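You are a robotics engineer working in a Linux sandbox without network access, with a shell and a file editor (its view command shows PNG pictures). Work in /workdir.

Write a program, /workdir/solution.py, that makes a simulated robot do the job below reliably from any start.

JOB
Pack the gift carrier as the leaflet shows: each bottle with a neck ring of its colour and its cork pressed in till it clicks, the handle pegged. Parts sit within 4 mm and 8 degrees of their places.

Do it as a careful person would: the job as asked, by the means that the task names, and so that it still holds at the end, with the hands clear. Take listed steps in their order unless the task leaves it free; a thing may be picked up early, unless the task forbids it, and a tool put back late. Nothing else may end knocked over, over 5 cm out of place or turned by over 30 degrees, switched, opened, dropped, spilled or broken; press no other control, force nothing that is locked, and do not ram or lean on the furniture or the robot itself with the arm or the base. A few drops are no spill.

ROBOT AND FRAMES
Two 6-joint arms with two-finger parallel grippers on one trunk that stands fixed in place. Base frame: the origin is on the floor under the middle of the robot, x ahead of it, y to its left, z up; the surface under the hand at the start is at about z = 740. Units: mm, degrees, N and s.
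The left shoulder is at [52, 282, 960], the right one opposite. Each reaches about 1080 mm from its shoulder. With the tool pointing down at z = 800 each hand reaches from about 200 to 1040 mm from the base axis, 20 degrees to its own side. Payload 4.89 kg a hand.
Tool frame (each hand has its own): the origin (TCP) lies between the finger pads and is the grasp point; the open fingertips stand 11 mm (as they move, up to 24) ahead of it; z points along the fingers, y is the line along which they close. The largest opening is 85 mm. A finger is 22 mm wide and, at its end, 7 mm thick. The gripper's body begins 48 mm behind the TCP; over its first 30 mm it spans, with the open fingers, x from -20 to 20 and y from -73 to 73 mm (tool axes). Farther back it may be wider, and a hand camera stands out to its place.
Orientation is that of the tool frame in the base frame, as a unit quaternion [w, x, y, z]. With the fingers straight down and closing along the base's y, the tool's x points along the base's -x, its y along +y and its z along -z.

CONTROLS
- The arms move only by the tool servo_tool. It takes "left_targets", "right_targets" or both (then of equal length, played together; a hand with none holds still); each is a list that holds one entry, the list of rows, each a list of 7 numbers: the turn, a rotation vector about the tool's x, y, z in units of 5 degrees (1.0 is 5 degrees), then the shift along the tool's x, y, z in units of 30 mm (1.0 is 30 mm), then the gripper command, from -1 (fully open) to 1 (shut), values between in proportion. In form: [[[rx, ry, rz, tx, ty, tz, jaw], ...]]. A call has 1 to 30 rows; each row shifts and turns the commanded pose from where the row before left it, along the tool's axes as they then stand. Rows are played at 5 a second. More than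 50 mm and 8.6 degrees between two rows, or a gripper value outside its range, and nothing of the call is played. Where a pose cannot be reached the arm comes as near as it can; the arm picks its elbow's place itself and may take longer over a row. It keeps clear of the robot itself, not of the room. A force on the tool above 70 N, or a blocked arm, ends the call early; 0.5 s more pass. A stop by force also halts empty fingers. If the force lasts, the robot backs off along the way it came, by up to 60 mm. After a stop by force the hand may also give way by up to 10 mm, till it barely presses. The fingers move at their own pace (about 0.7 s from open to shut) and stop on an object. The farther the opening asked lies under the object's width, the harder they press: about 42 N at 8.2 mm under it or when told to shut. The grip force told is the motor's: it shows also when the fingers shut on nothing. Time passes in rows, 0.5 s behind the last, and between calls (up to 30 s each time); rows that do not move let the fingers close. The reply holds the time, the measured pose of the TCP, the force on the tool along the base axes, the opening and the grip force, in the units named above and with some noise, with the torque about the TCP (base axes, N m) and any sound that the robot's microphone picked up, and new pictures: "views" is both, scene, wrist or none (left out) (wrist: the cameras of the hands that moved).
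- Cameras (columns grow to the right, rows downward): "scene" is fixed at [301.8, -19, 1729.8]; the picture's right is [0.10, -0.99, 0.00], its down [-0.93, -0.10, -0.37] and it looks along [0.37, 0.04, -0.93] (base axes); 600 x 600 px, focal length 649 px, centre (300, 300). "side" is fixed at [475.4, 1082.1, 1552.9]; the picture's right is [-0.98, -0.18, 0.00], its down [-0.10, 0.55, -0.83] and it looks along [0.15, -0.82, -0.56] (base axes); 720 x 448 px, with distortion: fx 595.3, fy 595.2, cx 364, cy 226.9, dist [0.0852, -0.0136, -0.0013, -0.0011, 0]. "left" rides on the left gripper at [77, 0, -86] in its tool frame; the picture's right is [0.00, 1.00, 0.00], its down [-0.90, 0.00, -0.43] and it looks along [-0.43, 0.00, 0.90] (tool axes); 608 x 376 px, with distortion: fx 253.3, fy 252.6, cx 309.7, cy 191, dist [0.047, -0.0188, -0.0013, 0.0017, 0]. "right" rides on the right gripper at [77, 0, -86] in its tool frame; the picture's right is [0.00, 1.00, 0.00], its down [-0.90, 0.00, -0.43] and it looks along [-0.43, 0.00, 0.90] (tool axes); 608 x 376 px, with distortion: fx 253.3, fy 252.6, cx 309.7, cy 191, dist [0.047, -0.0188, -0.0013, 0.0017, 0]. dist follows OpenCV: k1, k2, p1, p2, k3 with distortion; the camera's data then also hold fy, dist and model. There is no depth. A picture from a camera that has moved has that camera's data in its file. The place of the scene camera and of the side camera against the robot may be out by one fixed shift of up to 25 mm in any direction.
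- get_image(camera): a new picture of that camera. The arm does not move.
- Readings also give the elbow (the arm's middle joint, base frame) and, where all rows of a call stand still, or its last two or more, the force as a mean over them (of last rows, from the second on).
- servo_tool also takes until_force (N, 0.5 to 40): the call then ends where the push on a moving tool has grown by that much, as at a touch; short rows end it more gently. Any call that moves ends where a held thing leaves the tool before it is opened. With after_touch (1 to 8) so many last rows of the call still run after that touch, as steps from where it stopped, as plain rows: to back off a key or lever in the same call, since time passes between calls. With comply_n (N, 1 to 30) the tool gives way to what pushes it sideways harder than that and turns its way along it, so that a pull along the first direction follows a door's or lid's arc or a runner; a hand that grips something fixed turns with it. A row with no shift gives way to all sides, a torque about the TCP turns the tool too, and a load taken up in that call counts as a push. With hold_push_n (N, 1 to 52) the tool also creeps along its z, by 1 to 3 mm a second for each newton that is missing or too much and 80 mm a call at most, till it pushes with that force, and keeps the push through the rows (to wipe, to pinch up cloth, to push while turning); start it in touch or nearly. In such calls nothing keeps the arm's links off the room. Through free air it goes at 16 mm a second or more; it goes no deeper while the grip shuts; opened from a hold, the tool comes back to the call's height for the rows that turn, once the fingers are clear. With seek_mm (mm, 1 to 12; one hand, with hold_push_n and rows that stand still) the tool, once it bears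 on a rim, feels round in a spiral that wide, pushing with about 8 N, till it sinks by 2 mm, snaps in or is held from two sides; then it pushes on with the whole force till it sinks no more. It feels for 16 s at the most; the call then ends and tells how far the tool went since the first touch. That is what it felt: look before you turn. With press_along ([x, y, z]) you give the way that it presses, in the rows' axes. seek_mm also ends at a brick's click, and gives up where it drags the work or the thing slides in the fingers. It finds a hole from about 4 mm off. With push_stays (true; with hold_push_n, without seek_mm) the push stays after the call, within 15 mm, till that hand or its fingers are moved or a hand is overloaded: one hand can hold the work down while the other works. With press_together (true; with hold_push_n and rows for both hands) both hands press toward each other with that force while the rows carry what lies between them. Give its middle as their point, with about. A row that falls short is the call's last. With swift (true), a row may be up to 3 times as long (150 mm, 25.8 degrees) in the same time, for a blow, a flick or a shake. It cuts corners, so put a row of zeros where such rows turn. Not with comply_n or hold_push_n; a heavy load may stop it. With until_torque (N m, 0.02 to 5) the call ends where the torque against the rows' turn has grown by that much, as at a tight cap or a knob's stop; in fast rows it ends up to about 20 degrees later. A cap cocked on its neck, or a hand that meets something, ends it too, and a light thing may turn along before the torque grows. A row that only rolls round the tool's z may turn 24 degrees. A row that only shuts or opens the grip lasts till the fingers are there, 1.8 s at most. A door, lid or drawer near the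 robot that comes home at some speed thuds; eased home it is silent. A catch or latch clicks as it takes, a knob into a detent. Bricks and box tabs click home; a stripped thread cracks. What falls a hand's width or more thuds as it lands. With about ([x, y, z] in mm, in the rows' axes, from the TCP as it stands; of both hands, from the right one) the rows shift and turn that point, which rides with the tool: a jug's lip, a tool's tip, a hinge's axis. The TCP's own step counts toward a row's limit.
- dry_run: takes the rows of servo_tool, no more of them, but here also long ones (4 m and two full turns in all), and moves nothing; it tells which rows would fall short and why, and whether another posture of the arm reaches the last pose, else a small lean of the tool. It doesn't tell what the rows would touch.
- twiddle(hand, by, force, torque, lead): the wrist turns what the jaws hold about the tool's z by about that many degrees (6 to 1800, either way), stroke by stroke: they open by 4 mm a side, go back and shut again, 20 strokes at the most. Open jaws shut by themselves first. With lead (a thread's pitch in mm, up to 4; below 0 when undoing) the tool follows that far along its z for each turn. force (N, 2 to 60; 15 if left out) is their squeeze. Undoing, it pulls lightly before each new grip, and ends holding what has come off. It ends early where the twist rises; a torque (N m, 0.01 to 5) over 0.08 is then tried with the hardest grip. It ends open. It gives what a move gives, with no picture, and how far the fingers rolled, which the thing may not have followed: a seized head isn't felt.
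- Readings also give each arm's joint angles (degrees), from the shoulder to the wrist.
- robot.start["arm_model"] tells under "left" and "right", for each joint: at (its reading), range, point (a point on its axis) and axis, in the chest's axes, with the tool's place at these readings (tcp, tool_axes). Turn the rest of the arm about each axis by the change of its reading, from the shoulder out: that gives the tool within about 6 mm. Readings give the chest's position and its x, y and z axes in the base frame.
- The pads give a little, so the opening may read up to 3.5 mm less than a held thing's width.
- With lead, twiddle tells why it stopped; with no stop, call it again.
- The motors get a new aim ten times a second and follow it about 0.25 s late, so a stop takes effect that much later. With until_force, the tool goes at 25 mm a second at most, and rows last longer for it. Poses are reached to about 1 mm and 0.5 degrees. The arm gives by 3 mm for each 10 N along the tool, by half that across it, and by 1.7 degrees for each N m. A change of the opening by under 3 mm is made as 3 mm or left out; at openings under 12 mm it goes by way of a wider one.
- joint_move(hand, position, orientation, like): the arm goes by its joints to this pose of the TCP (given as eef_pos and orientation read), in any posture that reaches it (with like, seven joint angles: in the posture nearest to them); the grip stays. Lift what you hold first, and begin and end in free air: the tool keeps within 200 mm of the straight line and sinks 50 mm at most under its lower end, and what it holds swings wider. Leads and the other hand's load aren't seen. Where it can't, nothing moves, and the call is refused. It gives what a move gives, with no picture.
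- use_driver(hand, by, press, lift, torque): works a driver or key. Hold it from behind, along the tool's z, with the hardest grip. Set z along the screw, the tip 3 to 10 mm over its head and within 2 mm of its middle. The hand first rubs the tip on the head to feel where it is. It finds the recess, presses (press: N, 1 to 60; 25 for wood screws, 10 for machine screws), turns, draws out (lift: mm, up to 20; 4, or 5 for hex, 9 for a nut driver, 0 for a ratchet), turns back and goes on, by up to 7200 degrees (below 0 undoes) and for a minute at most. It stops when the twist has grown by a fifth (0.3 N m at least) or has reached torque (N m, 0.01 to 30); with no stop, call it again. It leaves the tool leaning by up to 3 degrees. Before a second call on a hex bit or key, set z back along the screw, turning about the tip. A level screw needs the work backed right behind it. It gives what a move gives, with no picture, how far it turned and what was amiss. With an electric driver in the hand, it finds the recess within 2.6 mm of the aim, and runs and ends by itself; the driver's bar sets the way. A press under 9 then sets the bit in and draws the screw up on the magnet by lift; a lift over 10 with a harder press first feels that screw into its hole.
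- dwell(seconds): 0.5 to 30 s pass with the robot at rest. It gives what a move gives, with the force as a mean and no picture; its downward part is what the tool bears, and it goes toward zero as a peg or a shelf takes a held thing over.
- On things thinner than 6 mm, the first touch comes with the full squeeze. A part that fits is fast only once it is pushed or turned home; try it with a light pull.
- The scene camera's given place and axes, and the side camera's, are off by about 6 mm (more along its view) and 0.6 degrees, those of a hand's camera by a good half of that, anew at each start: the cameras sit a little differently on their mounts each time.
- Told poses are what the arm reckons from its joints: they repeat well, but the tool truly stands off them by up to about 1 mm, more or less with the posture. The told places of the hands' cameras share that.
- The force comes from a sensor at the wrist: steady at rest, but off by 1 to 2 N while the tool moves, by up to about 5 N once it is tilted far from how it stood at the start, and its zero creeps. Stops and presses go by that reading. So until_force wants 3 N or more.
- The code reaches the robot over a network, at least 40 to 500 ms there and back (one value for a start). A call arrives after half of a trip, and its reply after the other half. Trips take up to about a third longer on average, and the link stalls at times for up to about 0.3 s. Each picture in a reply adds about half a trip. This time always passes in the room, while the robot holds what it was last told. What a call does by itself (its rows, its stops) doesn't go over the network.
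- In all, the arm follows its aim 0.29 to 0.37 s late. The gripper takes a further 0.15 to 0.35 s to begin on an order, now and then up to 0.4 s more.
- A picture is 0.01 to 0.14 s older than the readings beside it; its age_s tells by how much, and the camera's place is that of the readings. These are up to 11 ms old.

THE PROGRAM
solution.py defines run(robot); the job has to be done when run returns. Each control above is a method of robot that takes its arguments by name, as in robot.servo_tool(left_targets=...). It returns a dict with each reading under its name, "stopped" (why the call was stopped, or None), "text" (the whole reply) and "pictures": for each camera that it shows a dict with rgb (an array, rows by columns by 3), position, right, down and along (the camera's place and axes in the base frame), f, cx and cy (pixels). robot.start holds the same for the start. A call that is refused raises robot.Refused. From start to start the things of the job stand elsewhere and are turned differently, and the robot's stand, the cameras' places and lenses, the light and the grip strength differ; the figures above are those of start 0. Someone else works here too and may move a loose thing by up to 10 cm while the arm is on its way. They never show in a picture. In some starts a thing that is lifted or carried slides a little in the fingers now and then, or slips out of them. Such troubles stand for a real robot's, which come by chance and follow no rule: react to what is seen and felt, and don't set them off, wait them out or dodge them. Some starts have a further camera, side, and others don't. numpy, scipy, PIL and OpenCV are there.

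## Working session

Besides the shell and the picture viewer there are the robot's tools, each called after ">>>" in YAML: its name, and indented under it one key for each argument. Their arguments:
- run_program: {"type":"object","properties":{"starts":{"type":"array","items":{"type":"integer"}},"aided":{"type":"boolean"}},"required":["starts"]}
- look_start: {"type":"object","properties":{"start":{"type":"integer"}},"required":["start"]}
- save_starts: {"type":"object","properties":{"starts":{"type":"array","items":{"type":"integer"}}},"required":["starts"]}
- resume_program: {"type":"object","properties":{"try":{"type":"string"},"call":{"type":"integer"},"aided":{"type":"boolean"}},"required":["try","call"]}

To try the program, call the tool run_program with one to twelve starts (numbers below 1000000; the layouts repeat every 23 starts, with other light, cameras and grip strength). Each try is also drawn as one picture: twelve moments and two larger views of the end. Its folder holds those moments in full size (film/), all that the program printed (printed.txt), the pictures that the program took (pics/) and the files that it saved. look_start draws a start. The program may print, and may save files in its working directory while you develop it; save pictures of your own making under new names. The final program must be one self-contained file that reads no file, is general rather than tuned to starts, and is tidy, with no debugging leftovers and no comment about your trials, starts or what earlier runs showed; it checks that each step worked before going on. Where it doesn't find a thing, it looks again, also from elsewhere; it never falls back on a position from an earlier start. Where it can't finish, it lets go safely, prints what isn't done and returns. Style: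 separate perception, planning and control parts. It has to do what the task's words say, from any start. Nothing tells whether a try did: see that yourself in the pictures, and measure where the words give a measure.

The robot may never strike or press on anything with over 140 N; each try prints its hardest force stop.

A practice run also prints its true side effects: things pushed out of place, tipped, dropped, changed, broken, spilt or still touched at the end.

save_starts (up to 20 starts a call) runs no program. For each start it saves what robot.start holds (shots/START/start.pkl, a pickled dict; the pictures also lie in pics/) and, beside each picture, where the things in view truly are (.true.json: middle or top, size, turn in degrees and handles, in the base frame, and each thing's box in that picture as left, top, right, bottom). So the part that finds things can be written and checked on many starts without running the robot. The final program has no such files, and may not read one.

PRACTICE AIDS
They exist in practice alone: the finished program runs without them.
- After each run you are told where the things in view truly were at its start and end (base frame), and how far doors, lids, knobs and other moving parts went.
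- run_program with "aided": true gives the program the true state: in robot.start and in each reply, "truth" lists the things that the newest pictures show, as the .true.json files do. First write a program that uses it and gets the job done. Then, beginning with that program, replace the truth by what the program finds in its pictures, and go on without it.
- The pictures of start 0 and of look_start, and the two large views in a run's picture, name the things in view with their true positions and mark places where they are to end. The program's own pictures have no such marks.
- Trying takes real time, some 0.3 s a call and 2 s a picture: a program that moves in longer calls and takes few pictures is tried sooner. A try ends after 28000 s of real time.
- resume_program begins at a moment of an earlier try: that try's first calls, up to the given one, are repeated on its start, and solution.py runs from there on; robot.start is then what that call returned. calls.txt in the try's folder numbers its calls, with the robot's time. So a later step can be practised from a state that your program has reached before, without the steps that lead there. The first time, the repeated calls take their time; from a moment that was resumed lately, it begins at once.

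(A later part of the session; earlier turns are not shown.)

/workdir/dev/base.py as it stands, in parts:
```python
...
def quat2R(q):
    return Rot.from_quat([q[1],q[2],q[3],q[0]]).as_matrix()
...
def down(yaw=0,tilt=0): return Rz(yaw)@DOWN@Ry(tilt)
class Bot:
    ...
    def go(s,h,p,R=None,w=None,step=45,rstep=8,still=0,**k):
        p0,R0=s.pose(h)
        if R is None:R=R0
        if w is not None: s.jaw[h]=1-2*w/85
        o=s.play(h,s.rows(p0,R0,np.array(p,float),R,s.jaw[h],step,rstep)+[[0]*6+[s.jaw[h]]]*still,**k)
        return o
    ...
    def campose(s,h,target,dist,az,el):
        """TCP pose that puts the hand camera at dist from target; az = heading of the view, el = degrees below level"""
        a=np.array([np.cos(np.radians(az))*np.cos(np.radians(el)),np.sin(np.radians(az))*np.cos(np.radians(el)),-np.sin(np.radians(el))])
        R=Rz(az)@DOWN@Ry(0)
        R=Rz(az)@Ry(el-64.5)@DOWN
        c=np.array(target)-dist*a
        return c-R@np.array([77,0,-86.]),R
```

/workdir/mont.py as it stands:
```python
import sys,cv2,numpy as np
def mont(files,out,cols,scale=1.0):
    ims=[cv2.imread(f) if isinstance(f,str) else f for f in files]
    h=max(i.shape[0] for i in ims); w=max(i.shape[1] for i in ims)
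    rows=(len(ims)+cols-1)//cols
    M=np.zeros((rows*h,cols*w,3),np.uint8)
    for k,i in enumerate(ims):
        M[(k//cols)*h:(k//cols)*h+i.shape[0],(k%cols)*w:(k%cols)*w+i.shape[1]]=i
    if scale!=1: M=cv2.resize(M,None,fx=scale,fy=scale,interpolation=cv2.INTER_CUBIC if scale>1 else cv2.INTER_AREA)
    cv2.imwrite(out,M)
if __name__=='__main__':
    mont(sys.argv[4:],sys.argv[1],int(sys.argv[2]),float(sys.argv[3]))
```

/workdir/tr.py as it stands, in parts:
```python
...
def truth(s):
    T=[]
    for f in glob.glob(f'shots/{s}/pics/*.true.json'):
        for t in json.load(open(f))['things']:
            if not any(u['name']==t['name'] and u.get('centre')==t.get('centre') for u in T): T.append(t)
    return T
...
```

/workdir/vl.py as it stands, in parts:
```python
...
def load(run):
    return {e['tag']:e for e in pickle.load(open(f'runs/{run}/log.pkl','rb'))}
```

View /workdir/v/a.png

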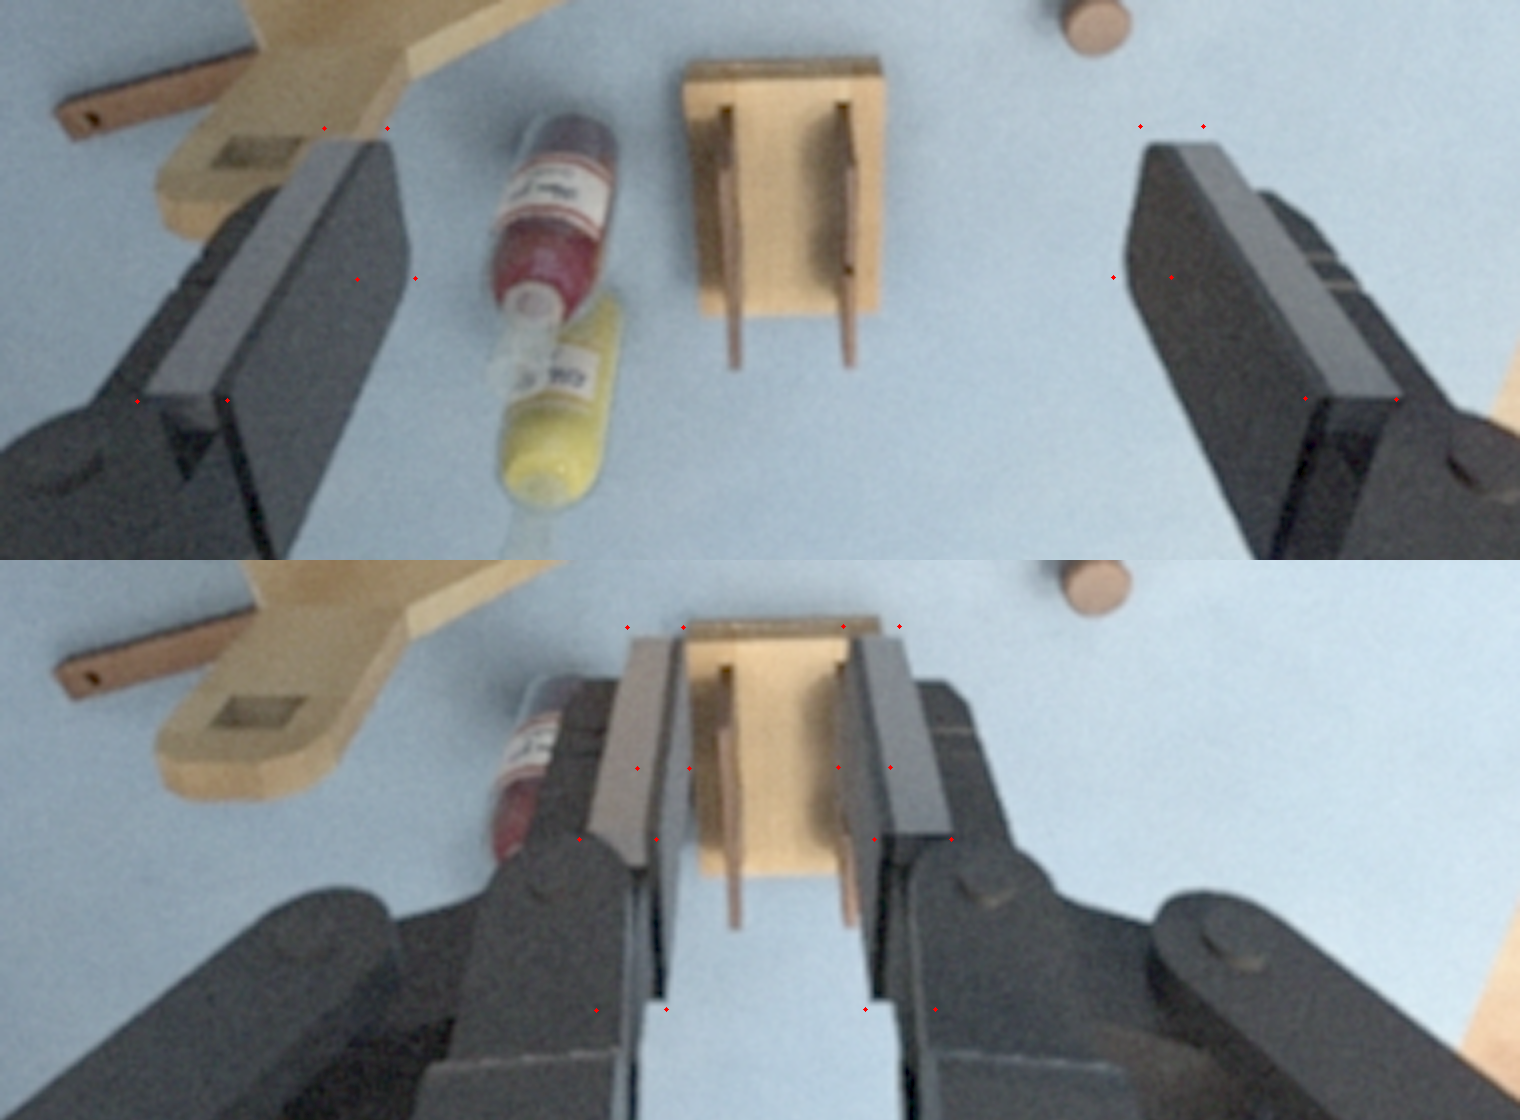

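```bash
cd /workdir; mkdir -p src; cat > src/a_geometry.py <<'E'
"""Packs the gift carrier: two dividers, four bottles with rings and corks, the handle and its pegs.

Parts of this file: geometry, part models, perception, planning, control, and the job itself.
Units are mm, degrees and N. A pose is a 4 x 4 matrix; unless said otherwise it is in the base frame.
"""
import itertools
from dataclasses import dataclass, field
from functools import lru_cache

import cv2
import numpy as np
from scipy import ndimage
from scipy.spatial import ConvexHull
from scipy.spatial.transform import Rotation

# ======================================================================================
# Geometry
# ======================================================================================

UP = np.array([0.0, 0.0, 1.0])


def pose(position=(0, 0, 0), rotation=None):
    result = np.eye(4)
    result[:3, 3] = position
    if rotation is not None:
        result[:3, :3] = rotation
    return result


def shift(x=0.0, y=0.0, z=0.0):
    return pose((x, y, z))


def turn(axis, degrees):
    i = "xyz".index(axis)
    j, k = (i + 1) % 3, (i + 2) % 3
    result = np.eye(4)
    result[j, j] = result[k, k] = np.cos(np.radians(degrees))
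    result[k, j] = np.sin(np.radians(degrees))
    result[j, k] = -result[k, j]
    return result


def nudge(six):
    """The pose for a shift (three numbers) and a rotation vector in degrees (three more)."""
    return pose(six[:3], cv2.Rodrigues(np.radians(np.asarray(six[3:6], float)))[0])


def inverse(frame):
    return pose(-frame[:3, :3].T @ frame[:3, 3], frame[:3, :3].T)


def apply(frame, points):
    return np.asarray(points, float) @ frame[:3, :3].T + frame[:3, 3]


def moved(frame, offset):
    return pose(frame[:3, 3] + offset, frame[:3, :3])


def rotation_vector(frame):
    return Rotation.from_matrix(frame[:3, :3]).as_rotvec(degrees=True)


def separation(a, b):
    """Distance and angle between two poses."""
    return np.linalg.norm(a[:3, 3] - b[:3, 3]), np.linalg.norm(rotation_vector(inverse(a) @ b))


def heading(vector):
    return float(np.degrees(np.arctan2(vector[1], vector[0])))


def wrap(degrees):
    return (degrees + 180.0) % 360.0 - 180.0


def unit(vectors):
    vectors = np.asarray(vectors, float)
    return vectors / np.maximum(np.linalg.norm(vectors, axis=-1, keepdims=True), 1e-9)


def circle(radius, z=0.0, count=24):
    angles = np.linspace(0, 2 * np.pi, count, endpoint=False)
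    return np.stack([radius * np.cos(angles), radius * np.sin(angles), np.full(count, z)], axis=1)


class Convex:
    """A convex body, given by its corners."""

    def __init__(self, corners):
        self.corners = np.asarray(corners, float)
        planes = np.unique(ConvexHull(self.corners).equations.round(5), axis=0)
        self.normals, self.offsets = planes[:, :3], planes[:, 3]
        self.middle = (self.corners.min(axis=0) + self.corners.max(axis=0)) / 2
        self.radius = np.linalg.norm(self.corners - self.middle, axis=1).max()

    def distance(self, points):
        """Never more than the true distance; below zero inside."""
        return (points @ self.normals.T + self.offsets).max(axis=-1)

    def hides(self, points, eye, margin=-0.35):
        """Which of the points lie behind the body, grown by the margin, as seen from the eye."""
        at_points = points @ self.normals.T + self.offsets - margin
        rate = (self.normals @ eye + self.offsets - margin) - at_points
        crossing = -at_points / np.where(np.abs(rate) < 1e-9, 1e-9, rate)
        enter = np.where(rate <= -1e-9, crossing, 0.0).max(axis=1)
        leave = np.where(rate > -1e-9, crossing, 1.0).min(axis=1)
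        return np.maximum(enter, 0.0) < np.minimum(leave, 1.0)


def box(xs, ys, zs):
    return Convex(list(itertools.product(xs, ys, zs)))


def lathe(profile, count=16):
    return Convex(np.vstack([circle(radius, z, count) for radius, z in profile]))


def samples_along(lines, spacing, end_gap=1.0):
    """Points and directions along polylines, leaving out their corners."""
    points, directions = [np.zeros((0, 3))], [np.zeros((0, 3))]
    for line in lines:
        line = np.asarray(line, float)
        for a, b in zip(line[:-1], line[1:]):
            span = np.linalg.norm(b - a) - 2 * end_gap
            count = max(1, int(round(span / spacing)))
            steps = end_gap + span * (np.arange(count) + 0.5) / count
            points.append(a + steps[:, None] * unit(b - a))
            directions.append(np.tile(unit(b - a), (count, 1)))
    return np.vstack(points), np.vstack(directions)


class Shape:
    """A rigid thing: convex bodies for sight and collision, and the edges that show in pictures.

    lines are straight edges; rims (radius, z) and flanks (radius, z from, z to) lie round the z axis.
    """

    def __init__(self, bodies, lines=(), rims=(), flanks=(), spacing=3.0):
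        self.bodies, self.flanks, self.spacing = bodies, flanks, spacing
        self.corners = np.vstack([body.corners for body in bodies])
        self.middle = (self.corners.min(axis=0) + self.corners.max(axis=0)) / 2
        self.radius = np.linalg.norm(self.corners - self.middle, axis=1).max()
        self.points, self.directions = samples_along(lines, spacing)
        for radius, z in rims:
            points = circle(radius, z, max(12, int(2 * np.pi * radius / spacing)))
            self.points = np.vstack([self.points, points])
            self.directions = np.vstack([self.directions, unit(np.cross(UP, points))])

    def hides(self, points, eye, margin=-0.35):
        return np.any([body.hides(points, eye, margin) for body in self.bodies], axis=0)

    def edges(self, eye):
        """The edge points, and their directions, that can be seen from the eye."""
        outlines = []
        for radius, low, high in self.flanks:
            if np.hypot(*eye[:2]) > 1.5 * radius:
                spread = np.arccos(radius / np.hypot(*eye[:2]))
                for angle in np.arctan2(eye[1], eye[0]) + np.array([-spread, spread]):
                    outlines.append([(radius * np.cos(angle), radius * np.sin(angle), z) for z in (low, high)])
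        points, directions = samples_along(outlines, self.spacing, 0.0)
        points, directions = np.vstack([self.points, points]), np.vstack([self.directions, directions])
        seen = ~self.hides(points, eye)
        return points[seen], directions[seen]

E
cat > dev/e5.py <<'E'
def run(robot):
    b=Bot(robot); out=[]
    T=[t for t in robot.start['truth']]
    pickle.dump(T,open('truth.pkl','wb'))
    c=np.array([t for t in T if t['name']=='bottle carrier'][0]['centre'])
    def snap(h,tag):
        o=robot.servo_tool(**{h+'_targets':[[[0]*6+[b.jaw[h]]]]},views='wrist'); b.st.update(o)
        out.append(dict(tag=tag,hand=h,pic=o['pictures'][h],st={k:v for k,v in o.items() if k!='pictures'}))
    for h,sg in (('left',1),('right',-1)):
        b.go(h,[480,sg*560,1080],down(0))
    for h,sg in (('left',1),('right',-1)):
        for x,y,yaw in [(500,330,0),(720,330,0),(850,260,0),(760,60,0),(520,60,0)]:
            b.go(h,[x,sg*y,1040],down(yaw)); snap(h,'survey')
        sh=np.array([60,420.*sg]); az=np.degrees(np.arctan2(*(c[:2]-sh)[::-1]))
        for da,el,d in [(0,55,300),(60,60,300),(-60,60,300),(110,75,290),(-110,75,290),(0,75,290)]:
            p,R=b.campose(h,[c[0],c[1],810],d,az+da,el)
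            if np.linalg.norm((p-242*R[:,2])[:2]-sh)>840: continue
            b.go(h,p,R); snap(h,'carrier')
        b.go(h,[480,sg*560,1080],down(0))
    pickle.dump(out,open('views.pkl','wb'))
E
cat dev/base.py dev/e5.py > solution.py
python3 - <<'E'
import pickle,numpy as np,sys
sys.path.insert(0,'dev')
from base import *
np.set_printoptions(precision=2,suppress=True,linewidth=200)
for s in range(8):
    d=pickle.load(open(f'shots/{s}/start.pkl','rb'))
    for h in('left','right'):
        p=d['pictures'][h]; R=quat2R(d[h+'_orientation']); C=np.array([p['right'],p['down'],p['along']]).T
        print(R.T@(p['position']-np.array(d[h+'_eef_pos'])),Rot.from_matrix(R.T@C).as_euler('ZXY',degrees=True),end='  ')
    print()
E
```

```text
[ 76.43   0.1  -84.75] [ 89.97 -25.37  -0.05]  [ 76.3   0.1 -86.2] [ 90.   -25.4   -0.08]  
[ 76.6   0.4 -84.6] [ 90.11 -25.54   0.08]  [ 76.3   0.3 -86.7] [ 90.14 -25.56   0.15]  
[ 77.3  -0.2 -84.7] [ 90.02 -25.51  -0.08]  [ 77.43  -0.1  -86.46] [ 89.96 -25.52  -0.11]  
[ 76.57   0.6  -84.45] [ 90.   -25.55   0.08]  [ 76.8   0.4 -86.3] [ 90.   -25.54   0.12]  
[ 77.23  -0.6  -84.15] [ 90.08 -25.49   0.1 ]  [ 76.53  -0.75 -86.55] [ 90.06 -25.49   0.14]  
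[ 76.67   0.45 -84.65] [ 89.94 -25.49  -0.02]  [ 77.    0.5 -86.4] [ 89.97 -25.53  -0.03]  
[ 76.6  -0.1 -84.2] [ 89.95 -25.52  -0.04]  [ 74.8   0.  -84.7] [ 90.   -25.57   0.02]  
[ 76.1   0.4 -84.3] [ 90.08 -25.42   0.05]  [ 76.6    0.15 -86.8 ] [ 90.04 -25.44   0.05]  
```

>>> run_program:
  starts: [0,2,3,4,5,7]
  aided: true

```text
start 0: the program ran to its end; ended at 78 s after 46 calls; force stops 0; side effects: none; picture: runs/007_start0/film.png
truly, at the start (base frame, mm): bottle carrier middle [710.0, 109.0, 828.0], turned -91.0 degrees; slotted divider middle [567.0, 283.0, 772.0], turned -88.0 degrees; slotted divider middle [611.0, 285.0, 772.0], turned -88.0 degrees; small sloe gin bottle middle [444.0, 125.0, 800.0], turned 120.0 degrees; neck ring middle [554.0, 72.0, 746.0], turned 163.0 degrees; small sloe gin bottle middle [674.0, 267.0, 800.0], turned 6.0 degrees; neck ring middle [602.0, 127.0, 746.0], turned -97.0 degrees; small elderflower bottle middle [679.0, 355.0, 800.0], turned 24.0 degrees; neck ring middle [758.0, -23.0, 746.0], turned -81.0 degrees; small elderflower bottle middle [809.0, 126.0, 800.0], turned 90.0 degrees; neck ring middle [778.0, -256.0, 746.0], turned -109.0 degrees; handle bar middle [793.0, 227.0, 746.0], turned -163.0 degrees; brass peg middle [905.0, -105.0, 754.0], turned -73.0 degrees; brass peg middle [527.0, 16.0, 754.0], turned -99.0 degrees; cork stopper middle [838.0, 18.0, 753.0], turned -101.0 degrees; cork stopper middle [479.0, 200.0, 753.0], turned -5.0 degrees
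truly, at the end (base frame, mm): bottle carrier middle [710.0, 109.0, 828.0], turned -91.0 degrees; slotted divider middle [567.0, 283.0, 772.0], turned -88.0 degrees; slotted divider middle [611.0, 285.0, 772.0], turned -88.0 degrees; small sloe gin bottle middle [444.0, 125.0, 800.0], turned 120.0 degrees; neck ring middle [554.0, 72.0, 746.0], turned 163.0 degrees; small sloe gin bottle middle [674.0, 267.0, 800.0], turned 6.0 degrees; neck ring middle [602.0, 127.0, 746.0], turned -97.0 degrees; small elderflower bottle middle [679.0, 355.0, 800.0], turned 24.0 degrees; neck ring middle [758.0, -23.0, 746.0], turned -81.0 degrees; small elderflower bottle middle [809.0, 126.0, 800.0], turned 90.0 degrees; neck ring middle [778.0, -256.0, 746.0], turned -109.0 degrees; handle bar middle [793.0, 227.0, 746.0], turned -163.0 degrees; brass peg middle [905.0, -105.0, 754.0], turned -73.0 degrees; brass peg middle [527.0, 16.0, 754.0], turned -99.0 degrees; cork stopper middle [838.0, 18.0, 753.0], turned -101.0 degrees; cork stopper middle [479.0, 200.0, 753.0], turned -5.0 degrees

start 2: the program ran to its end; ended at 76 s after 34 calls; force stops 0; side effects: none; picture: runs/007_start2/film.png
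truly, at the start (base frame, mm): bottle carrier middle [851.0, 145.0, 828.0], turned -83.0 degrees; slotted divider middle [757.0, 354.0, 772.0], turned -98.0 degrees; slotted divider middle [801.0, 348.0, 772.0], turned -98.0 degrees; small sloe gin bottle middle [1011.0, 117.0, 800.0], turned -115.0 degrees; neck ring middle [649.0, 289.0, 746.0], turned -39.0 degrees; small sloe gin bottle middle [730.0, 190.0, 800.0], turned 140.0 degrees; neck ring middle [730.0, 71.0, 746.0], turned -176.0 degrees; small elderflower bottle middle [653.0, 125.0, 800.0], turned -106.0 degrees; neck ring middle [647.0, -20.0, 746.0], turned 177.0 degrees; small elderflower bottle middle [870.0, 303.0, 800.0], turned 37.0 degrees; neck ring middle [721.0, -64.0, 746.0], turned -64.0 degrees; handle bar middle [935.0, -33.0, 746.0], turned -99.0 degrees; brass peg middle [707.0, 27.0, 754.0], turned -110.0 degrees; brass peg middle [645.0, 70.0, 754.0], turned -157.0 degrees; cork stopper middle [921.0, -171.0, 753.0], turned 115.0 degrees; cork stopper middle [955.0, 210.0, 753.0], turned -173.0 degrees
truly, at the end (base frame, mm): bottle carrier middle [851.0, 145.0, 828.0], turned -83.0 degrees; slotted divider middle [757.0, 354.0, 772.0], turned -98.0 degrees; slotted divider middle [801.0, 348.0, 772.0], turned -98.0 degrees; small sloe gin bottle middle [1011.0, 117.0, 800.0], turned -115.0 degrees; neck ring middle [649.0, 289.0, 746.0], turned -39.0 degrees; small sloe gin bottle middle [730.0, 190.0, 800.0], turned 140.0 degrees; neck ring middle [730.0, 71.0, 746.0], turned -176.0 degrees; small elderflower bottle middle [653.0, 125.0, 800.0], turned -106.0 degrees; neck ring middle [647.0, -20.0, 746.0], turned 177.0 degrees; small elderflower bottle middle [870.0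, 303.0, 800.0], turned 37.0 degrees; neck ring middle [721.0, -64.0, 746.0], turned -64.0 degrees; handle bar middle [935.0, -33.0, 746.0], turned -99.0 degrees; brass peg middle [707.0, 27.0, 754.0], turned -110.0 degrees; brass peg middle [645.0, 70.0, 754.0], turned -157.0 degrees; cork stopper middle [921.0, -171.0, 753.0], turned 115.0 degrees; cork stopper middle [955.0, 210.0, 753.0], turned -173.0 degrees

start 3: the program ran to its end; ended at 69 s after 36 calls; force stops 0; side effects: none; picture: runs/007_start3/film.png
truly, at the start (base frame, mm): bottle carrier middle [821.0, 262.0, 828.0], turned 79.0 degrees; slotted divider middle [643.0, 371.0, 772.0], turned -121.0 degrees; slotted divider middle [681.0, 348.0, 772.0], turned -121.0 degrees; small sloe gin bottle middle [552.0, 250.0, 800.0], turned 133.0 degrees; neck ring middle [740.0, -159.0, 746.0], turned 139.0 degrees; small sloe gin bottle middle [973.0, 344.0, 800.0], turned 168.0 degrees; neck ring middle [823.0, -131.0, 746.0], turned -112.0 degrees; small elderflower bottle middle [984.0, 254.0, 800.0], turned 61.0 degrees; neck ring middle [655.0, 69.0, 746.0], turned -115.0 degrees; small elderflower bottle middle [638.0, 226.0, 800.0], turned 101.0 degrees; neck ring middle [548.0, -85.0, 746.0], turned 3.0 degrees; handle bar middle [897.0, 93.0, 746.0], turned 78.0 degrees; brass peg middle [675.0, 116.0, 754.0], turned -58.0 degrees; brass peg middle [791.0, 131.0, 754.0], turned 86.0 degrees; cork stopper middle [993.0, 126.0, 753.0], turned -70.0 degrees; cork stopper middle [648.0, 172.0, 753.0], turned 5.0 degrees
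truly, at the end (base frame, mm): bottle carrier middle [821.0, 262.0, 828.0], turned 79.0 degrees; slotted divider middle [643.0, 371.0, 772.0], turned -121.0 degrees; slotted divider middle [681.0, 348.0, 772.0], turned -121.0 degrees; small sloe gin bottle middle [552.0, 250.0, 800.0], turned 133.0 degrees; neck ring middle [740.0, -159.0, 746.0], turned 139.0 degrees; small sloe gin bottle middle [973.0, 344.0, 800.0], turned 168.0 degrees; neck ring middle [823.0, -131.0, 746.0], turned -112.0 degrees; small elderflower bottle middle [984.0, 254.0, 800.0], turned 61.0 degrees; neck ring middle [655.0, 69.0, 746.0], turned -115.0 degrees; small elderflower bottle middle [638.0, 226.0, 800.0], turned 101.0 degrees; neck ring middle [548.0, -85.0, 746.0], turned 3.0 degrees; handle bar middle [897.0, 93.0, 746.0], turned 78.0 degrees; brass peg middle [675.0, 116.0, 754.0], turned -58.0 degrees; brass peg middle [791.0, 131.0, 754.0], turned 86.0 degrees; cork stopper middle [993.0, 126.0, 753.0], turned -70.0 degrees; cork stopper middle [648.0, 172.0, 753.0], turned 5.0 degrees

start 4: the program ran to its end; ended at 55 s after 28 calls; force stops 0; side effects: none; picture: runs/007_start4/film.png
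truly, at the start (base frame, mm): bottle carrier middle [852.0, -33.0, 828.0], turned 90.0 degrees; slotted divider middle [751.0, 221.0, 772.0], turned -86.0 degrees; slotted divider middle [794.0, 223.0, 772.0], turned -86.0 degrees; small sloe gin bottle middle [842.0, 330.0, 800.0], turned -136.0 degrees; neck ring middle [648.0, -98.0, 746.0], turned -25.0 degrees; small sloe gin bottle middle [718.0, 61.0, 800.0], turned -90.0 degrees; neck ring middle [601.0, 105.0, 746.0], turned 104.0 degrees; small elderflower bottle middle [1006.0, -52.0, 800.0], turned 50.0 degrees; neck ring middle [683.0, -252.0, 746.0], turned -15.0 degrees; small elderflower bottle middle [993.0, 209.0, 800.0], turned -42.0 degrees; neck ring middle [681.0, -340.0, 746.0], turned 83.0 degrees; handle bar middle [916.0, -209.0, 746.0], turned -87.0 degrees; brass peg middle [871.0, -416.0, 754.0], turned 2.0 degrees; brass peg middle [857.0, 158.0, 754.0], turned -146.0 degrees; cork stopper middle [935.0, 127.0, 753.0], turned -174.0 degrees; cork stopper middle [1028.0, -180.0, 753.0], turned -45.0 degrees
truly, at the end (base frame, mm): bottle carrier middle [852.0, -33.0, 828.0], turned 90.0 degrees; slotted divider middle [751.0, 221.0, 772.0], turned -86.0 degrees; slotted divider middle [794.0, 223.0, 772.0], turned -86.0 degrees; small sloe gin bottle middle [842.0, 330.0, 800.0], turned -136.0 degrees; neck ring middle [648.0, -98.0, 746.0], turned -25.0 degrees; small sloe gin bottle middle [718.0, 61.0, 800.0], turned -90.0 degrees; neck ring middle [601.0, 105.0, 746.0], turned 104.0 degrees; small elderflower bottle middle [1006.0, -52.0, 800.0], turned 50.0 degrees; neck ring middle [683.0, -252.0, 746.0], turned -15.0 degrees; small elderflower bottle middle [993.0,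 209.0, 800.0], turned -42.0 degrees; neck ring middle [681.0, -340.0, 746.0], turned 83.0 degrees; handle bar middle [916.0, -209.0, 746.0], turned -87.0 degrees; brass peg middle [871.0, -416.0, 754.0], turned 2.0 degrees; brass peg middle [857.0, 158.0, 754.0], turned -146.0 degrees; cork stopper middle [935.0, 127.0, 753.0], turned -174.0 degrees; cork stopper middle [1028.0, -180.0, 753.0], turned -45.0 degrees

start 5: the program ran to its end; ended at 90 s after 46 calls; force stops 0; side effects: none; picture: runs/007_start5/film.png
truly, at the start (base frame, mm): bottle carrier middle [731.0, 66.0, 828.0], turned 105.0 degrees; slotted divider middle [673.0, 215.0, 772.0], turned -90.0 degrees; slotted divider middle [717.0, 215.0, 772.0], turned -90.0 degrees; small sloe gin bottle middle [687.0, 320.0, 800.0], turned -134.0 degrees; neck ring middle [559.0, -96.0, 746.0], turned 8.0 degrees; small sloe gin bottle middle [590.0, 89.0, 800.0], turned -144.0 degrees; neck ring middle [685.0, -182.0, 746.0], turned 124.0 degrees; small elderflower bottle middle [833.0, 228.0, 800.0], turned 7.0 degrees; neck ring middle [823.0, -326.0, 746.0], turned 25.0 degrees; small elderflower bottle middle [974.0, 122.0, 800.0], turned -38.0 degrees; neck ring middle [578.0, -17.0, 746.0], turned -108.0 degrees; handle bar middle [998.0, -75.0, 746.0], turned -94.0 degrees; brass peg middle [887.0, -188.0, 754.0], turned -15.0 degrees; brass peg middle [525.0, -248.0, 754.0], turned -17.0 degrees; cork stopper middle [678.0, -95.0, 753.0], turned 130.0 degrees; cork stopper middle [925.0, 7.0, 753.0], turned -55.0 degrees
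truly, at the end (base frame, mm): bottle carrier middle [731.0, 66.0, 828.0], turned 105.0 degrees; slotted divider middle [673.0, 215.0, 772.0], turned -90.0 degrees; slotted divider middle [717.0, 215.0, 772.0], turned -90.0 degrees; small sloe gin bottle middle [687.0, 320.0, 800.0], turned -134.0 degrees; neck ring middle [559.0, -96.0, 746.0], turned 8.0 degrees; small sloe gin bottle middle [590.0, 89.0, 800.0], turned -144.0 degrees; neck ring middle [685.0, -182.0, 746.0], turned 124.0 degrees; small elderflower bottle middle [833.0, 228.0, 800.0], turned 7.0 degrees; neck ring middle [823.0, -326.0, 746.0], turned 25.0 degrees; small elderflower bottle middle [974.0, 122.0, 800.0], turned -38.0 degrees; neck ring middle [578.0, -17.0, 746.0], turned -108.0 degrees; handle bar middle [998.0, -75.0, 746.0], turned -94.0 degrees; brass peg middle [887.0, -188.0, 754.0], turned -15.0 degrees; brass peg middle [525.0, -248.0, 754.0], turned -17.0 degrees; cork stopper middle [678.0, -95.0, 753.0], turned 130.0 degrees; cork stopper middle [925.0, 7.0, 753.0], turned -55.0 degrees

start 7: the program ran to its end; ended at 102 s after 48 calls; force stops 0; side effects: none; picture: runs/007_start7/film.png
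truly, at the start (base frame, mm): bottle carrier middle [633.0, 99.0, 828.0], turned 22.0 degrees; slotted divider middle [635.0, 331.0, 772.0], turned -69.0 degrees; slotted divider middle [676.0, 346.0, 772.0], turned -69.0 degrees; small sloe gin bottle middle [882.0, 266.0, 800.0], turned -9.0 degrees; neck ring middle [955.0, 241.0, 746.0], turned 121.0 degrees; small sloe gin bottle middle [875.0, 501.0, 800.0], turned 30.0 degrees; neck ring middle [892.0, -180.0, 746.0], turned -1.0 degrees; small elderflower bottle middle [833.0, 401.0, 800.0], turned 164.0 degrees; neck ring middle [650.0, -11.0, 746.0], turned -28.0 degrees; small elderflower bottle middle [731.0, 220.0, 800.0], turned 87.0 degrees; neck ring middle [941.0, -125.0, 746.0], turned -126.0 degrees; handle bar middle [918.0, 96.0, 746.0], turned 74.0 degrees; brass peg middle [813.0, 86.0, 754.0], turned 60.0 degrees; brass peg middle [784.0, 260.0, 754.0], turned 86.0 degrees; cork stopper middle [989.0, 110.0, 753.0], turned -8.0 degrees; cork stopper middle [836.0, 196.0, 753.0], turned -171.0 degrees
truly, at the end (base frame, mm): bottle carrier middle [633.0, 99.0, 828.0], turned 22.0 degrees; slotted divider middle [635.0, 331.0, 772.0], turned -69.0 degrees; slotted divider middle [676.0, 346.0, 772.0], turned -69.0 degrees; small sloe gin bottle middle [882.0, 266.0, 800.0], turned -9.0 degrees; neck ring middle [955.0, 241.0, 746.0], turned 121.0 degrees; small sloe gin bottle middle [875.0, 501.0, 800.0], turned 30.0 degrees; neck ring middle [892.0, -180.0, 746.0], turned -1.0 degrees; small elderflower bottle middle [833.0, 401.0, 800.0], turned 164.0 degrees; neck ring middle [650.0, -11.0, 746.0], turned -28.0 degrees; small elderflower bottle middle [731.0, 220.0, 800.0], turned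 87.0 degrees; neck ring middle [941.0, -125.0, 746.0], turned -126.0 degrees; handle bar middle [918.0, 96.0, 746.0], turned 74.0 degrees; brass peg middle [813.0, 86.0, 754.0], turned 60.0 degrees; brass peg middle [784.0, 260.0, 754.0], turned 86.0 degrees; cork stopper middle [989.0, 110.0, 753.0], turned -8.0 degrees; cork stopper middle [836.0, 196.0, 753.0], turned -171.0 degrees
```

```bash
cd /workdir; python3 - <<'E'
import pickle,numpy as np,sys
sys.path.insert(0,'dev')
from base import *
np.set_printoptions(precision=2,suppress=True,linewidth=200)
for s in (0,7):
    V=pickle.load(open(f'runs/007_start{s}/views.pkl','rb'))
    for h in('left','right'):
        A=[]
        for v in V:
            if v['hand']!=h: continue
            p=v['pic'];d=v['st']; R=quat2R(d[h+'_orientation']); C=np.array([p['right'],p['down'],p['along']]).T
            A.append([*R.T@(p['position']-np.array(d[h+'_eef_pos'])),*Rot.from_matrix(R.T@C).as_euler('ZXY',degrees=True)])
        print(s,h,np.mean(A,0),np.std(A,0))
        if s==0 and h=='left': print(np.array(A))
E
```

```text
0 left [ 76.65  -0.06 -84.87  89.98 -25.43  -0.02] [0.24 0.27 0.2  0.04 0.05 0.09]
[[ 76.97  -0.1  -84.75  89.97 -25.47  -0.04]
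 [ 76.4    0.   -85.2   89.94 -25.35  -0.06]
 [ 76.57  -0.1  -84.75  89.93 -25.46  -0.07]
 [ 76.47  -0.1  -84.75  89.91 -25.47  -0.1 ]
 [ 76.36  -0.22 -84.71  90.04 -25.34  -0.03]
 [ 76.35   0.48 -84.83  89.95 -25.37  -0.16]
 [ 76.72  -0.24 -84.72  89.99 -25.45   0.  ]
 [ 77.04   0.44 -85.    89.96 -25.46  -0.11]
 [ 76.66  -0.24 -84.73  89.98 -25.43   0.02]
 [ 76.94  -0.42 -84.87  90.03 -25.47   0.14]
 [ 76.67  -0.2  -85.32  90.03 -25.44   0.14]]
0 right [ 76.51  -0.09 -86.53  90.01 -25.43  -0.03] [0.35 0.25 0.09 0.02 0.06 0.07]
7 left [ 76.66   0.06 -84.24  90.05 -25.47   0.03] [0.31 0.43 0.16 0.05 0.09 0.03]
7 right [ 76.54   0.19 -86.54  90.08 -25.45   0.05] [0.48 0.41 0.13 0.05 0.08 0.03]
```

```bash
cd /workdir; cat > t2.py <<'E'
exec(open('src/a_geometry.py').read())
import pickle,sys,time
from mont import mont
np.set_printoptions(precision=2,suppress=True,linewidth=200)
class View:
    def __init__(s,p):
        s.rgb=p['rgb']; 
        axes=np.array([p['right'],p['down'],p['along']],float).T
        s.told=pose(p['position'],Rotation.from_matrix(axes).as_matrix())
        s.focal=np.array([p['f'],p.get('fy',p['f'])]); s.centre=np.array([p['cx'],p['cy']])+OFF; s.dist=np.array(p.get('dist',[0]*5),float)
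        s.smooth=cv2.GaussianBlur(s.rgb.astype(np.float32),(0,0),0.7)
    def pixels(s,q):
        z=np.maximum(q[...,2],1); x=q[...,0]/z; y=q[...,1]/z
        k1,k2,p1,p2,k3=s.dist; r2=np.minimum(x*x+y*y,2.5); g=1+r2*(k1+r2*(k2+r2*k3))
        return np.stack([x*g+2*p1*x*y+p2*(r2+2*x*x),y*g+p1*(r2+2*y*y)+2*p2*x*y],-1)*s.focal+s.centre
OFF=0.0
def tipz(w): return 11+np.sqrt(57.5**2-(37-(85.4-w)/2)**2)-44
def fingers(w):
    t=tipz(w); o=[]
    for s in(-1,1):
        o.append(box((-12,12),(s*(w/2-1),s*(w/2+16)),(t+2,t-40)))
        o.append(box((-21,21),(s*(w/2-25),s*(w/2+40)),(t-42,t-75)))
    return Shape(o)
FING=fingers(85.3)
def carrier(d):
    xi,xo,yo,yi,hw,hs,ye,he,sy,s0,s1,top,y2,z2,y3,z3=d
    prof=[(yo,0),(yo,hs),(ye,he),(ye,z3),(y2,z2),(y3,top)]
    full=prof+[(-y,z) for y,z in prof[::-1]]
    B=[box((-xi,xi),(-yi,yi),(0,8))];Ls=[]
    for s in(-1,1):
        xs=(s*xi,s*xo)
        B.append(Convex([(x,k*y,z) for x in xs for k in(-1,1) for y,z in prof[:3]]))
        B.append(box(xs,(-ye,ye),(he-2,s0)))
        B+= [box(xs,(k*sy,k*ye),(s0-2,s1+1)) for k in(-1,1)]
        B.append(Convex([(x,k*y,z) for x in xs for k in(-1,1) for y,z in [(ye,s1)]+prof[4:]]))
        B.append(box((-xi-1,xi+1),(s*yi,s*yo),(0,hw)))
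        for x in xs:
            Ls.append([(x,y,z) for y,z in (full if abs(x)==xo else full[1:-1])])
            Ls.append([(x,-sy,s0),(x,sy,s0),(x,sy,s1),(x,-sy,s1),(x,-sy,s0)])
        for k in(-1,1):
            Ls.append([(xs[0],k*yo,hs),(xs[1],k*yo,hs)])
        Ls+=[[(-xi,s*y,hw),(xi,s*y,hw)] for y in(yi,yo)]
    return B,Ls
def fingerlines(w,d):
    xf,t0,yo,yi,t1,yo2,yi2,xb,xi,t2=d; t=tipz(w); Ls=[]
    for s in(-1,1):
        Ls+=[[(xf,s*(w/2+yi+2.5),t+t0),(xf,s*(w/2+yo-.5),t+t0)],
             [(xf,s*(w/2+yo),t+t0),(xf,s*(w/2+yo),t-5)],
             [(xf,s*(w/2+yo2),t-7),(xf,s*(w/2+yo2),t-36)],
             [(xf,s*(w/2+yi2+.5),t-37.5+t1),(xf,s*(w/2+yo2-.5),t-37.5+t1)],
             [(xf,s*(w/2+yi2),t-3),(xf,s*(w/2+yi2),t-36)],
             [(8,s*(w/2+yi),t+t2),(-8,s*(w/2+yi),t+t2)],
             [(xb,s*(w/2+yi),t-4),(xb,s*(w/2+yi),t-36)]]
    return Ls
def seg(Ls,counts):
    P=[];D=[];k=0;ids=[]
    for l in Ls:
        l=np.array(l,float)
        for a,b in zip(l[:-1],l[1:]):
            n=np.linalg.norm(b-a)
            if len(counts)<=k: counts.append(max(1,int((n-1)/counts_sp[0])))
            c=counts[k]; st=(1+(n-2)*(np.arange(c)+.5)/c)
            P.append(a+st[:,None]*(b-a)/n); D.append(np.tile((b-a)/n,(c,1))); ids+= [k]*c; k+=1
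    return np.vstack(P),np.vstack(D),np.array(ids)
counts_sp=[3]
def match(v,P,D,reach):
    u=v.pixels(P); t=v.pixels(P+D*.5)-u; ok=np.linalg.norm(t,axis=1)>0.05; t=unit(t); n=np.stack([-t[:,1],t[:,0]],1)
    h,w=v.rgb.shape[:2]; ok&=(u[:,0]>4)&(u[:,0]<w-5)&(u[:,1]>4)&(u[:,1]<h-5)
    st=np.arange(-reach-1,reach+1.01,0.25)
    prof=0
    for a in(-1,0,1):
        m=(u[:,None]+a*t[:,None]+st[None,:,None]*n[:,None]).astype(np.float32)
        prof=prof+cv2.remap(v.smooth,m[...,0],m[...,1],cv2.INTER_CUBIC,borderMode=cv2.BORDER_REPLICATE)/3
    g=np.linalg.norm(prof[:,4:]-prof[:,:-4],axis=2); s=st[2:-2]
    pk=np.zeros_like(g); pk[:,2:-2]=g[:,2:-2]*((g[:,2:-2]>=g[:,1:-3])&(g[:,2:-2]>g[:,3:-1]))
    k=np.argmax(np.sqrt(pk)*(pk>5)*np.exp(-.5*(s/reach)**2),1); i=np.arange(len(k)); ok&=pk[i,k]>5; k=np.clip(k,2,len(s)-3)
    a,b,c=g[i,k-2],g[i,k],g[i,k+2]; off=s[k]+np.clip(.25*(a-c)/np.minimum(a-2*b+c,-1e-6),-.3,.3)
    return ok,u+off[:,None]*n,n,np.minimum(b/20,1)
D0=np.array([48,58,55,48,50,56,18,112,8.4,152,165,176,15,172,8,165.]); F0=np.array([11,-1,7,0,0,7,2,-11,0,0.])
MOUNT=pose((77,0,-86),np.array([[0,1,0],[-np.cos(np.radians(25.5)),0,-np.sin(np.radians(25.5))],[-np.sin(np.radians(25.5)),0,np.cos(np.radians(25.5))]]).T)
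def ba(s,dims=True,useT=False,draw=False,D0=D0):
    V=[v for v in pickle.load(open(f'runs/007_start{s}/views.pkl','rb'))]
    T=[t for t in pickle.load(open(f'runs/007_start{s}/truth.pkl','rb')) if t['name']=='bottle carrier'][0]
    C0=shift(*T['centre'][:2],740)@turn('z',T['yaw']); vs=[]
    for v in V:
        w=View(v['pic']); w.hand=int(v['hand']=='right'); w.width=v['st'][v['hand']+'_gripper_width']
        q=v['st'][v['hand']+'_orientation']; w.tool=pose(v['st'][v['hand']+'_eef_pos'],(w.told@inverse(MOUNT))[:3,:3])
        if useT: w.told=w.tool@MOUNT
        u=w.pixels(apply(inverse(w.told)@C0,[0,0,80]))
        if 60<u[0]<550 and 20<u[1]<290: vs.append(w)
    n=len(vs); cn=[]
    x=np.zeros(12+4+16+6*n+2); sig=np.r_[[3,3,3,.4,.4,.4]*2,5,5,.01,2,[2 if dims else 1e-3]*16,[.4,.4,.4,.05,.05,.05]*n,1e-3,1e-3]
    sig[[16+1,16+2,16+11]]=1e-3
    def place(x,i):
        w=vs[i]; return inverse(w.told@nudge(x[32+6*i:38+6*i])@nudge(x[6*w.hand:6*w.hand+6]))@C0@nudge([*x[12:15],0,0,x[15]])
    for reach in(6,4,2.5,1.5,1.5):
        B,Ls=carrier(D0+x[16:32]); P,D,ids=seg(Ls,cn); sh=Shape(B); M=[]
        dP=[(seg(carrier2(D0+x[16:32]+.1*np.eye(16)[k]),cn)[0]-P)/.1 for k in range(16)]
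        for i,w in enumerate(vs):
            A=place(x,i); eye=inverse(A)[:3,3]; vis=~sh.hides(P,eye); Q=apply(A,P); m=MOUNT@nudge(x[6*w.hand:6*w.hand+6])
            vis&=~FING.hides(apply(m,Q),m[:3,3],1.0)
            ok,tg,nn,wt=match(w,Q,D@A[:3,:3].T,reach); ok&=vis; M.append((ok,tg[ok],nn[ok],wt[ok]))
        for it in range(2):
            H=np.diag(1/sig**2); g=-x/sig**2; rs=[]
            P=seg(carrier2(D0+x[16:32]),cn)[0]
            for i,w in enumerate(vs):
                ok,tg,nn,wt=M[i]; f=lambda A,P:((w.pixels(apply(A,P))-tg)*nn).sum(1)
                A=place(x,i); r=f(A,P[ok]); J=np.zeros((len(r),len(x)))
                for k in [*range(6*w.hand,6*w.hand+6),12,13,14,15,*range(32+6*i,38+6*i)]:
                    y=x.copy(); y[k]+=.01; J[:,k]=(f(place(y,i),P[ok])-r)/.01
                for k in range(16): J[:,16+k]=(f(A,P[ok]+.01*dP[k][ok])-r)/.01
                W=wt/(1+(r/(reach/4))**2)**2/0.8**2; H+=J.T@(J*W[:,None]); g-=J.T@(W*r); rs.append(r)
            x=x+np.linalg.solve(H,g)
    r=np.concatenate(rs); J=x[32:-2].reshape(-1,6)
    print(s,n,'med',np.median(np.abs(r)).round(3),'L',x[:6],'R',x[6:12],'C',x[12:16],'jit',J.std(0))
    if dims: print('   dims',D0+x[16:32])
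    if draw:
        o=[]
        for i,w in list(enumerate(vs))[3:9]:
            ok,tg,nn,wt=M[i]; u=w.pixels(apply(place(x,i),P[ok])); c=u.mean(0).astype(int); im=cv2.resize(cv2.getRectSubPix(w.rgb[...,::-1].copy(),(201,201),tuple(map(float,c))),None,fx=3,fy=3,interpolation=cv2.INTER_CUBIC)
            for p,rr in zip(u,rs[i]): cv2.circle(im,tuple(((p-c+100.5)*3).astype(int)),1,(0,255,0) if abs(rr)<.5 else (0,0,255),-1)
            o.append(im)
        mont(o,'v/a.png',3)
    return x,vs
def carrier2(d):
    global Convex,box
    c,b=Convex,box; Convex=lambda *a:0; box=lambda *a:0
    L=carrier(d)[1]; Convex,box=c,b; return L
if __name__=='__main__':
    for useT in(False,True):
        for s in(0,2,3,4,5,7): ba(s,useT=useT,draw=s==0)
E
time python3 t2.py
```

```text
0 17 med 0.136 L [-1.39  0.72  0.84  0.17  0.3  -0.14] R [0.15 0.42 2.72 0.21 0.   0.05] C [-0.03  0.2  -0.   -0.38] jit [0.22 0.12 0.12 0.01 0.02 0.01]
   dims [ 47.85  58.    55.    47.94  49.67  55.74  17.88 112.09   8.44 152.24 165.06 176.    14.88 172.05   7.86 165.06]
2 9 med 0.099 L [ 0.69  1.61 -1.98 -0.08  0.37  0.05] R [-1.02  0.19 -0.7  -0.04  0.12 -0.14] C [-0.26 -0.25 -0.   -0.16] jit [0.09 0.09 0.12 0.01 0.01 0.01]
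   dims [ 47.85  58.    55.    47.98  49.55  55.6   17.91 112.07   8.45 152.09 165.01 176.    14.91 172.03   7.96 165.08]
3 9 med 0.11 L [ 0.85 -0.88 -8.66 -0.15  0.2  -0.09] R [0. 0. 0. 0. 0. 0.] C [ 0.59  0.33 -0.   -0.04] jit [0.11 0.09 0.11 0.02 0.01 0.01]
   dims [ 47.88  58.    55.    48.01  49.39  55.84  17.94 112.06   8.53 152.17 164.95 176.    14.93 172.05   7.87 164.68]
4 7 med 0.402 L [ 5.81  0.81  1.91 -0.52 -0.31 -0.02] R [-0.62  1.18  2.77 -0.11  0.38 -0.33] C [ 3.28 -3.77  0.   -0.81] jit [0.17 0.26 0.12 0.02 0.02 0.01]
   dims [ 48.33  58.    55.    47.13  50.45  56.47  18.85 111.88   8.19 152.   164.4  176.    15.46 172.56   8.66 165.19]
5 17 med 0.146 L [-2.03  1.57 -5.51 -0.12  0.06  0.07] R [ 3.19  3.24 -4.3   0.41 -0.84  0.64] C [ 1.08  0.12 -0.   -0.3 ] jit [0.3  0.47 0.17 0.04 0.03 0.01]
   dims [ 47.88  58.    55.    48.05  49.31  55.7   17.98 112.06   8.51 155.94 172.28 176.    14.73 172.09   7.88 164.83]
7 16 med 0.15 L [0.87 0.03 3.83 0.09 0.15 0.24] R [ 0.72  2.45  0.45  0.33  0.32 -0.45] C [ 0.27  0.55 -0.    0.24] jit [0.18 0.27 0.12 0.02 0.01 0.01]
   dims [ 47.78  58.    55.    47.84  49.68  55.94  17.88 112.19   8.45 152.39 164.96 176.    14.96 171.92   7.92 164.88]
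0 17 med 0.134 L [-1.37  0.41  1.98  0.18  0.29 -0.12] R [ 0.03  0.87  2.43  0.21 -0.    0.06] C [-0.05 -0.03 -0.   -0.39] jit [0.22 0.14 0.11 0.01 0.02 0.01]
   dims [ 47.84  58.    55.    47.94  49.68  55.75  17.87 112.09   8.44 152.26 165.07 176.    14.85 172.07   7.85 165.1 ]
2 9 med 0.099 L [ 0.48  1.22 -0.55 -0.08  0.38  0.03] R [-1.44  0.62 -1.11 -0.05  0.15 -0.15] C [-0.14  0.25 -0.   -0.14] jit [0.06 0.08 0.1  0.01 0.01 0.01]
   dims [ 47.85  58.    55.    47.98  49.56  55.62  17.91 112.08   8.45 152.08 165.03 176.    14.95 171.97   8.01 165.05]
3 9 med 0.109 L [ 0.89 -1.34 -7.09 -0.15  0.2  -0.08] R [0. 0. 0. 0. 0. 0.] C [ 0.03  0.18 -0.   -0.05] jit [0.12 0.1  0.1  0.01 0.02 0.01]
   dims [ 47.89  58.    55.    48.01  49.41  55.87  17.95 112.06   8.53 152.14 164.95 176.    14.92 172.07   7.91 164.72]
4 7 med 0.341 L [ 3.56  2.75  1.98 -0.09 -0.15  0.01] R [ 1.19 -0.39  1.35 -0.42  0.09 -0.42] C [ 2.78 -2.73  0.   -0.84] jit [0.1  0.16 0.09 0.01 0.01 0.  ]
   dims [ 47.7   58.    55.    47.3   52.02  57.11  19.46 111.41   9.43 152.81 165.85 176.    13.77 170.49   7.04 164.55]
5 18 med 0.123 L [-1.88  1.19 -4.02 -0.14  0.05  0.05] R [ 2.    0.46 -1.32 -0.07 -0.55  0.43] C [ 1.07  0.06  0.   -0.27] jit [0.22 0.37 0.1  0.04 0.02 0.01]
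   dims [ 47.89  58.    55.    48.05  49.47  55.91  17.98 112.14   8.49 152.35 164.95 176.    14.83 172.15   8.08 164.78]
7 16 med 0.152 L [ 0.78 -0.49  5.48  0.1   0.13  0.25] R [ 0.74  2.8   0.08  0.33  0.3  -0.42] C [-0.08  0.13 -0.    0.21] jit [0.13 0.15 0.13 0.01 0.01 0.01]
   dims [ 47.78  58.    55.    47.85  49.68  55.93  17.87 112.19   8.45 152.38 164.97 176.    15.   171.9    7.91 164.73]
real	0m8.823s
user	0m16.644s
sys	0m0.191s
```

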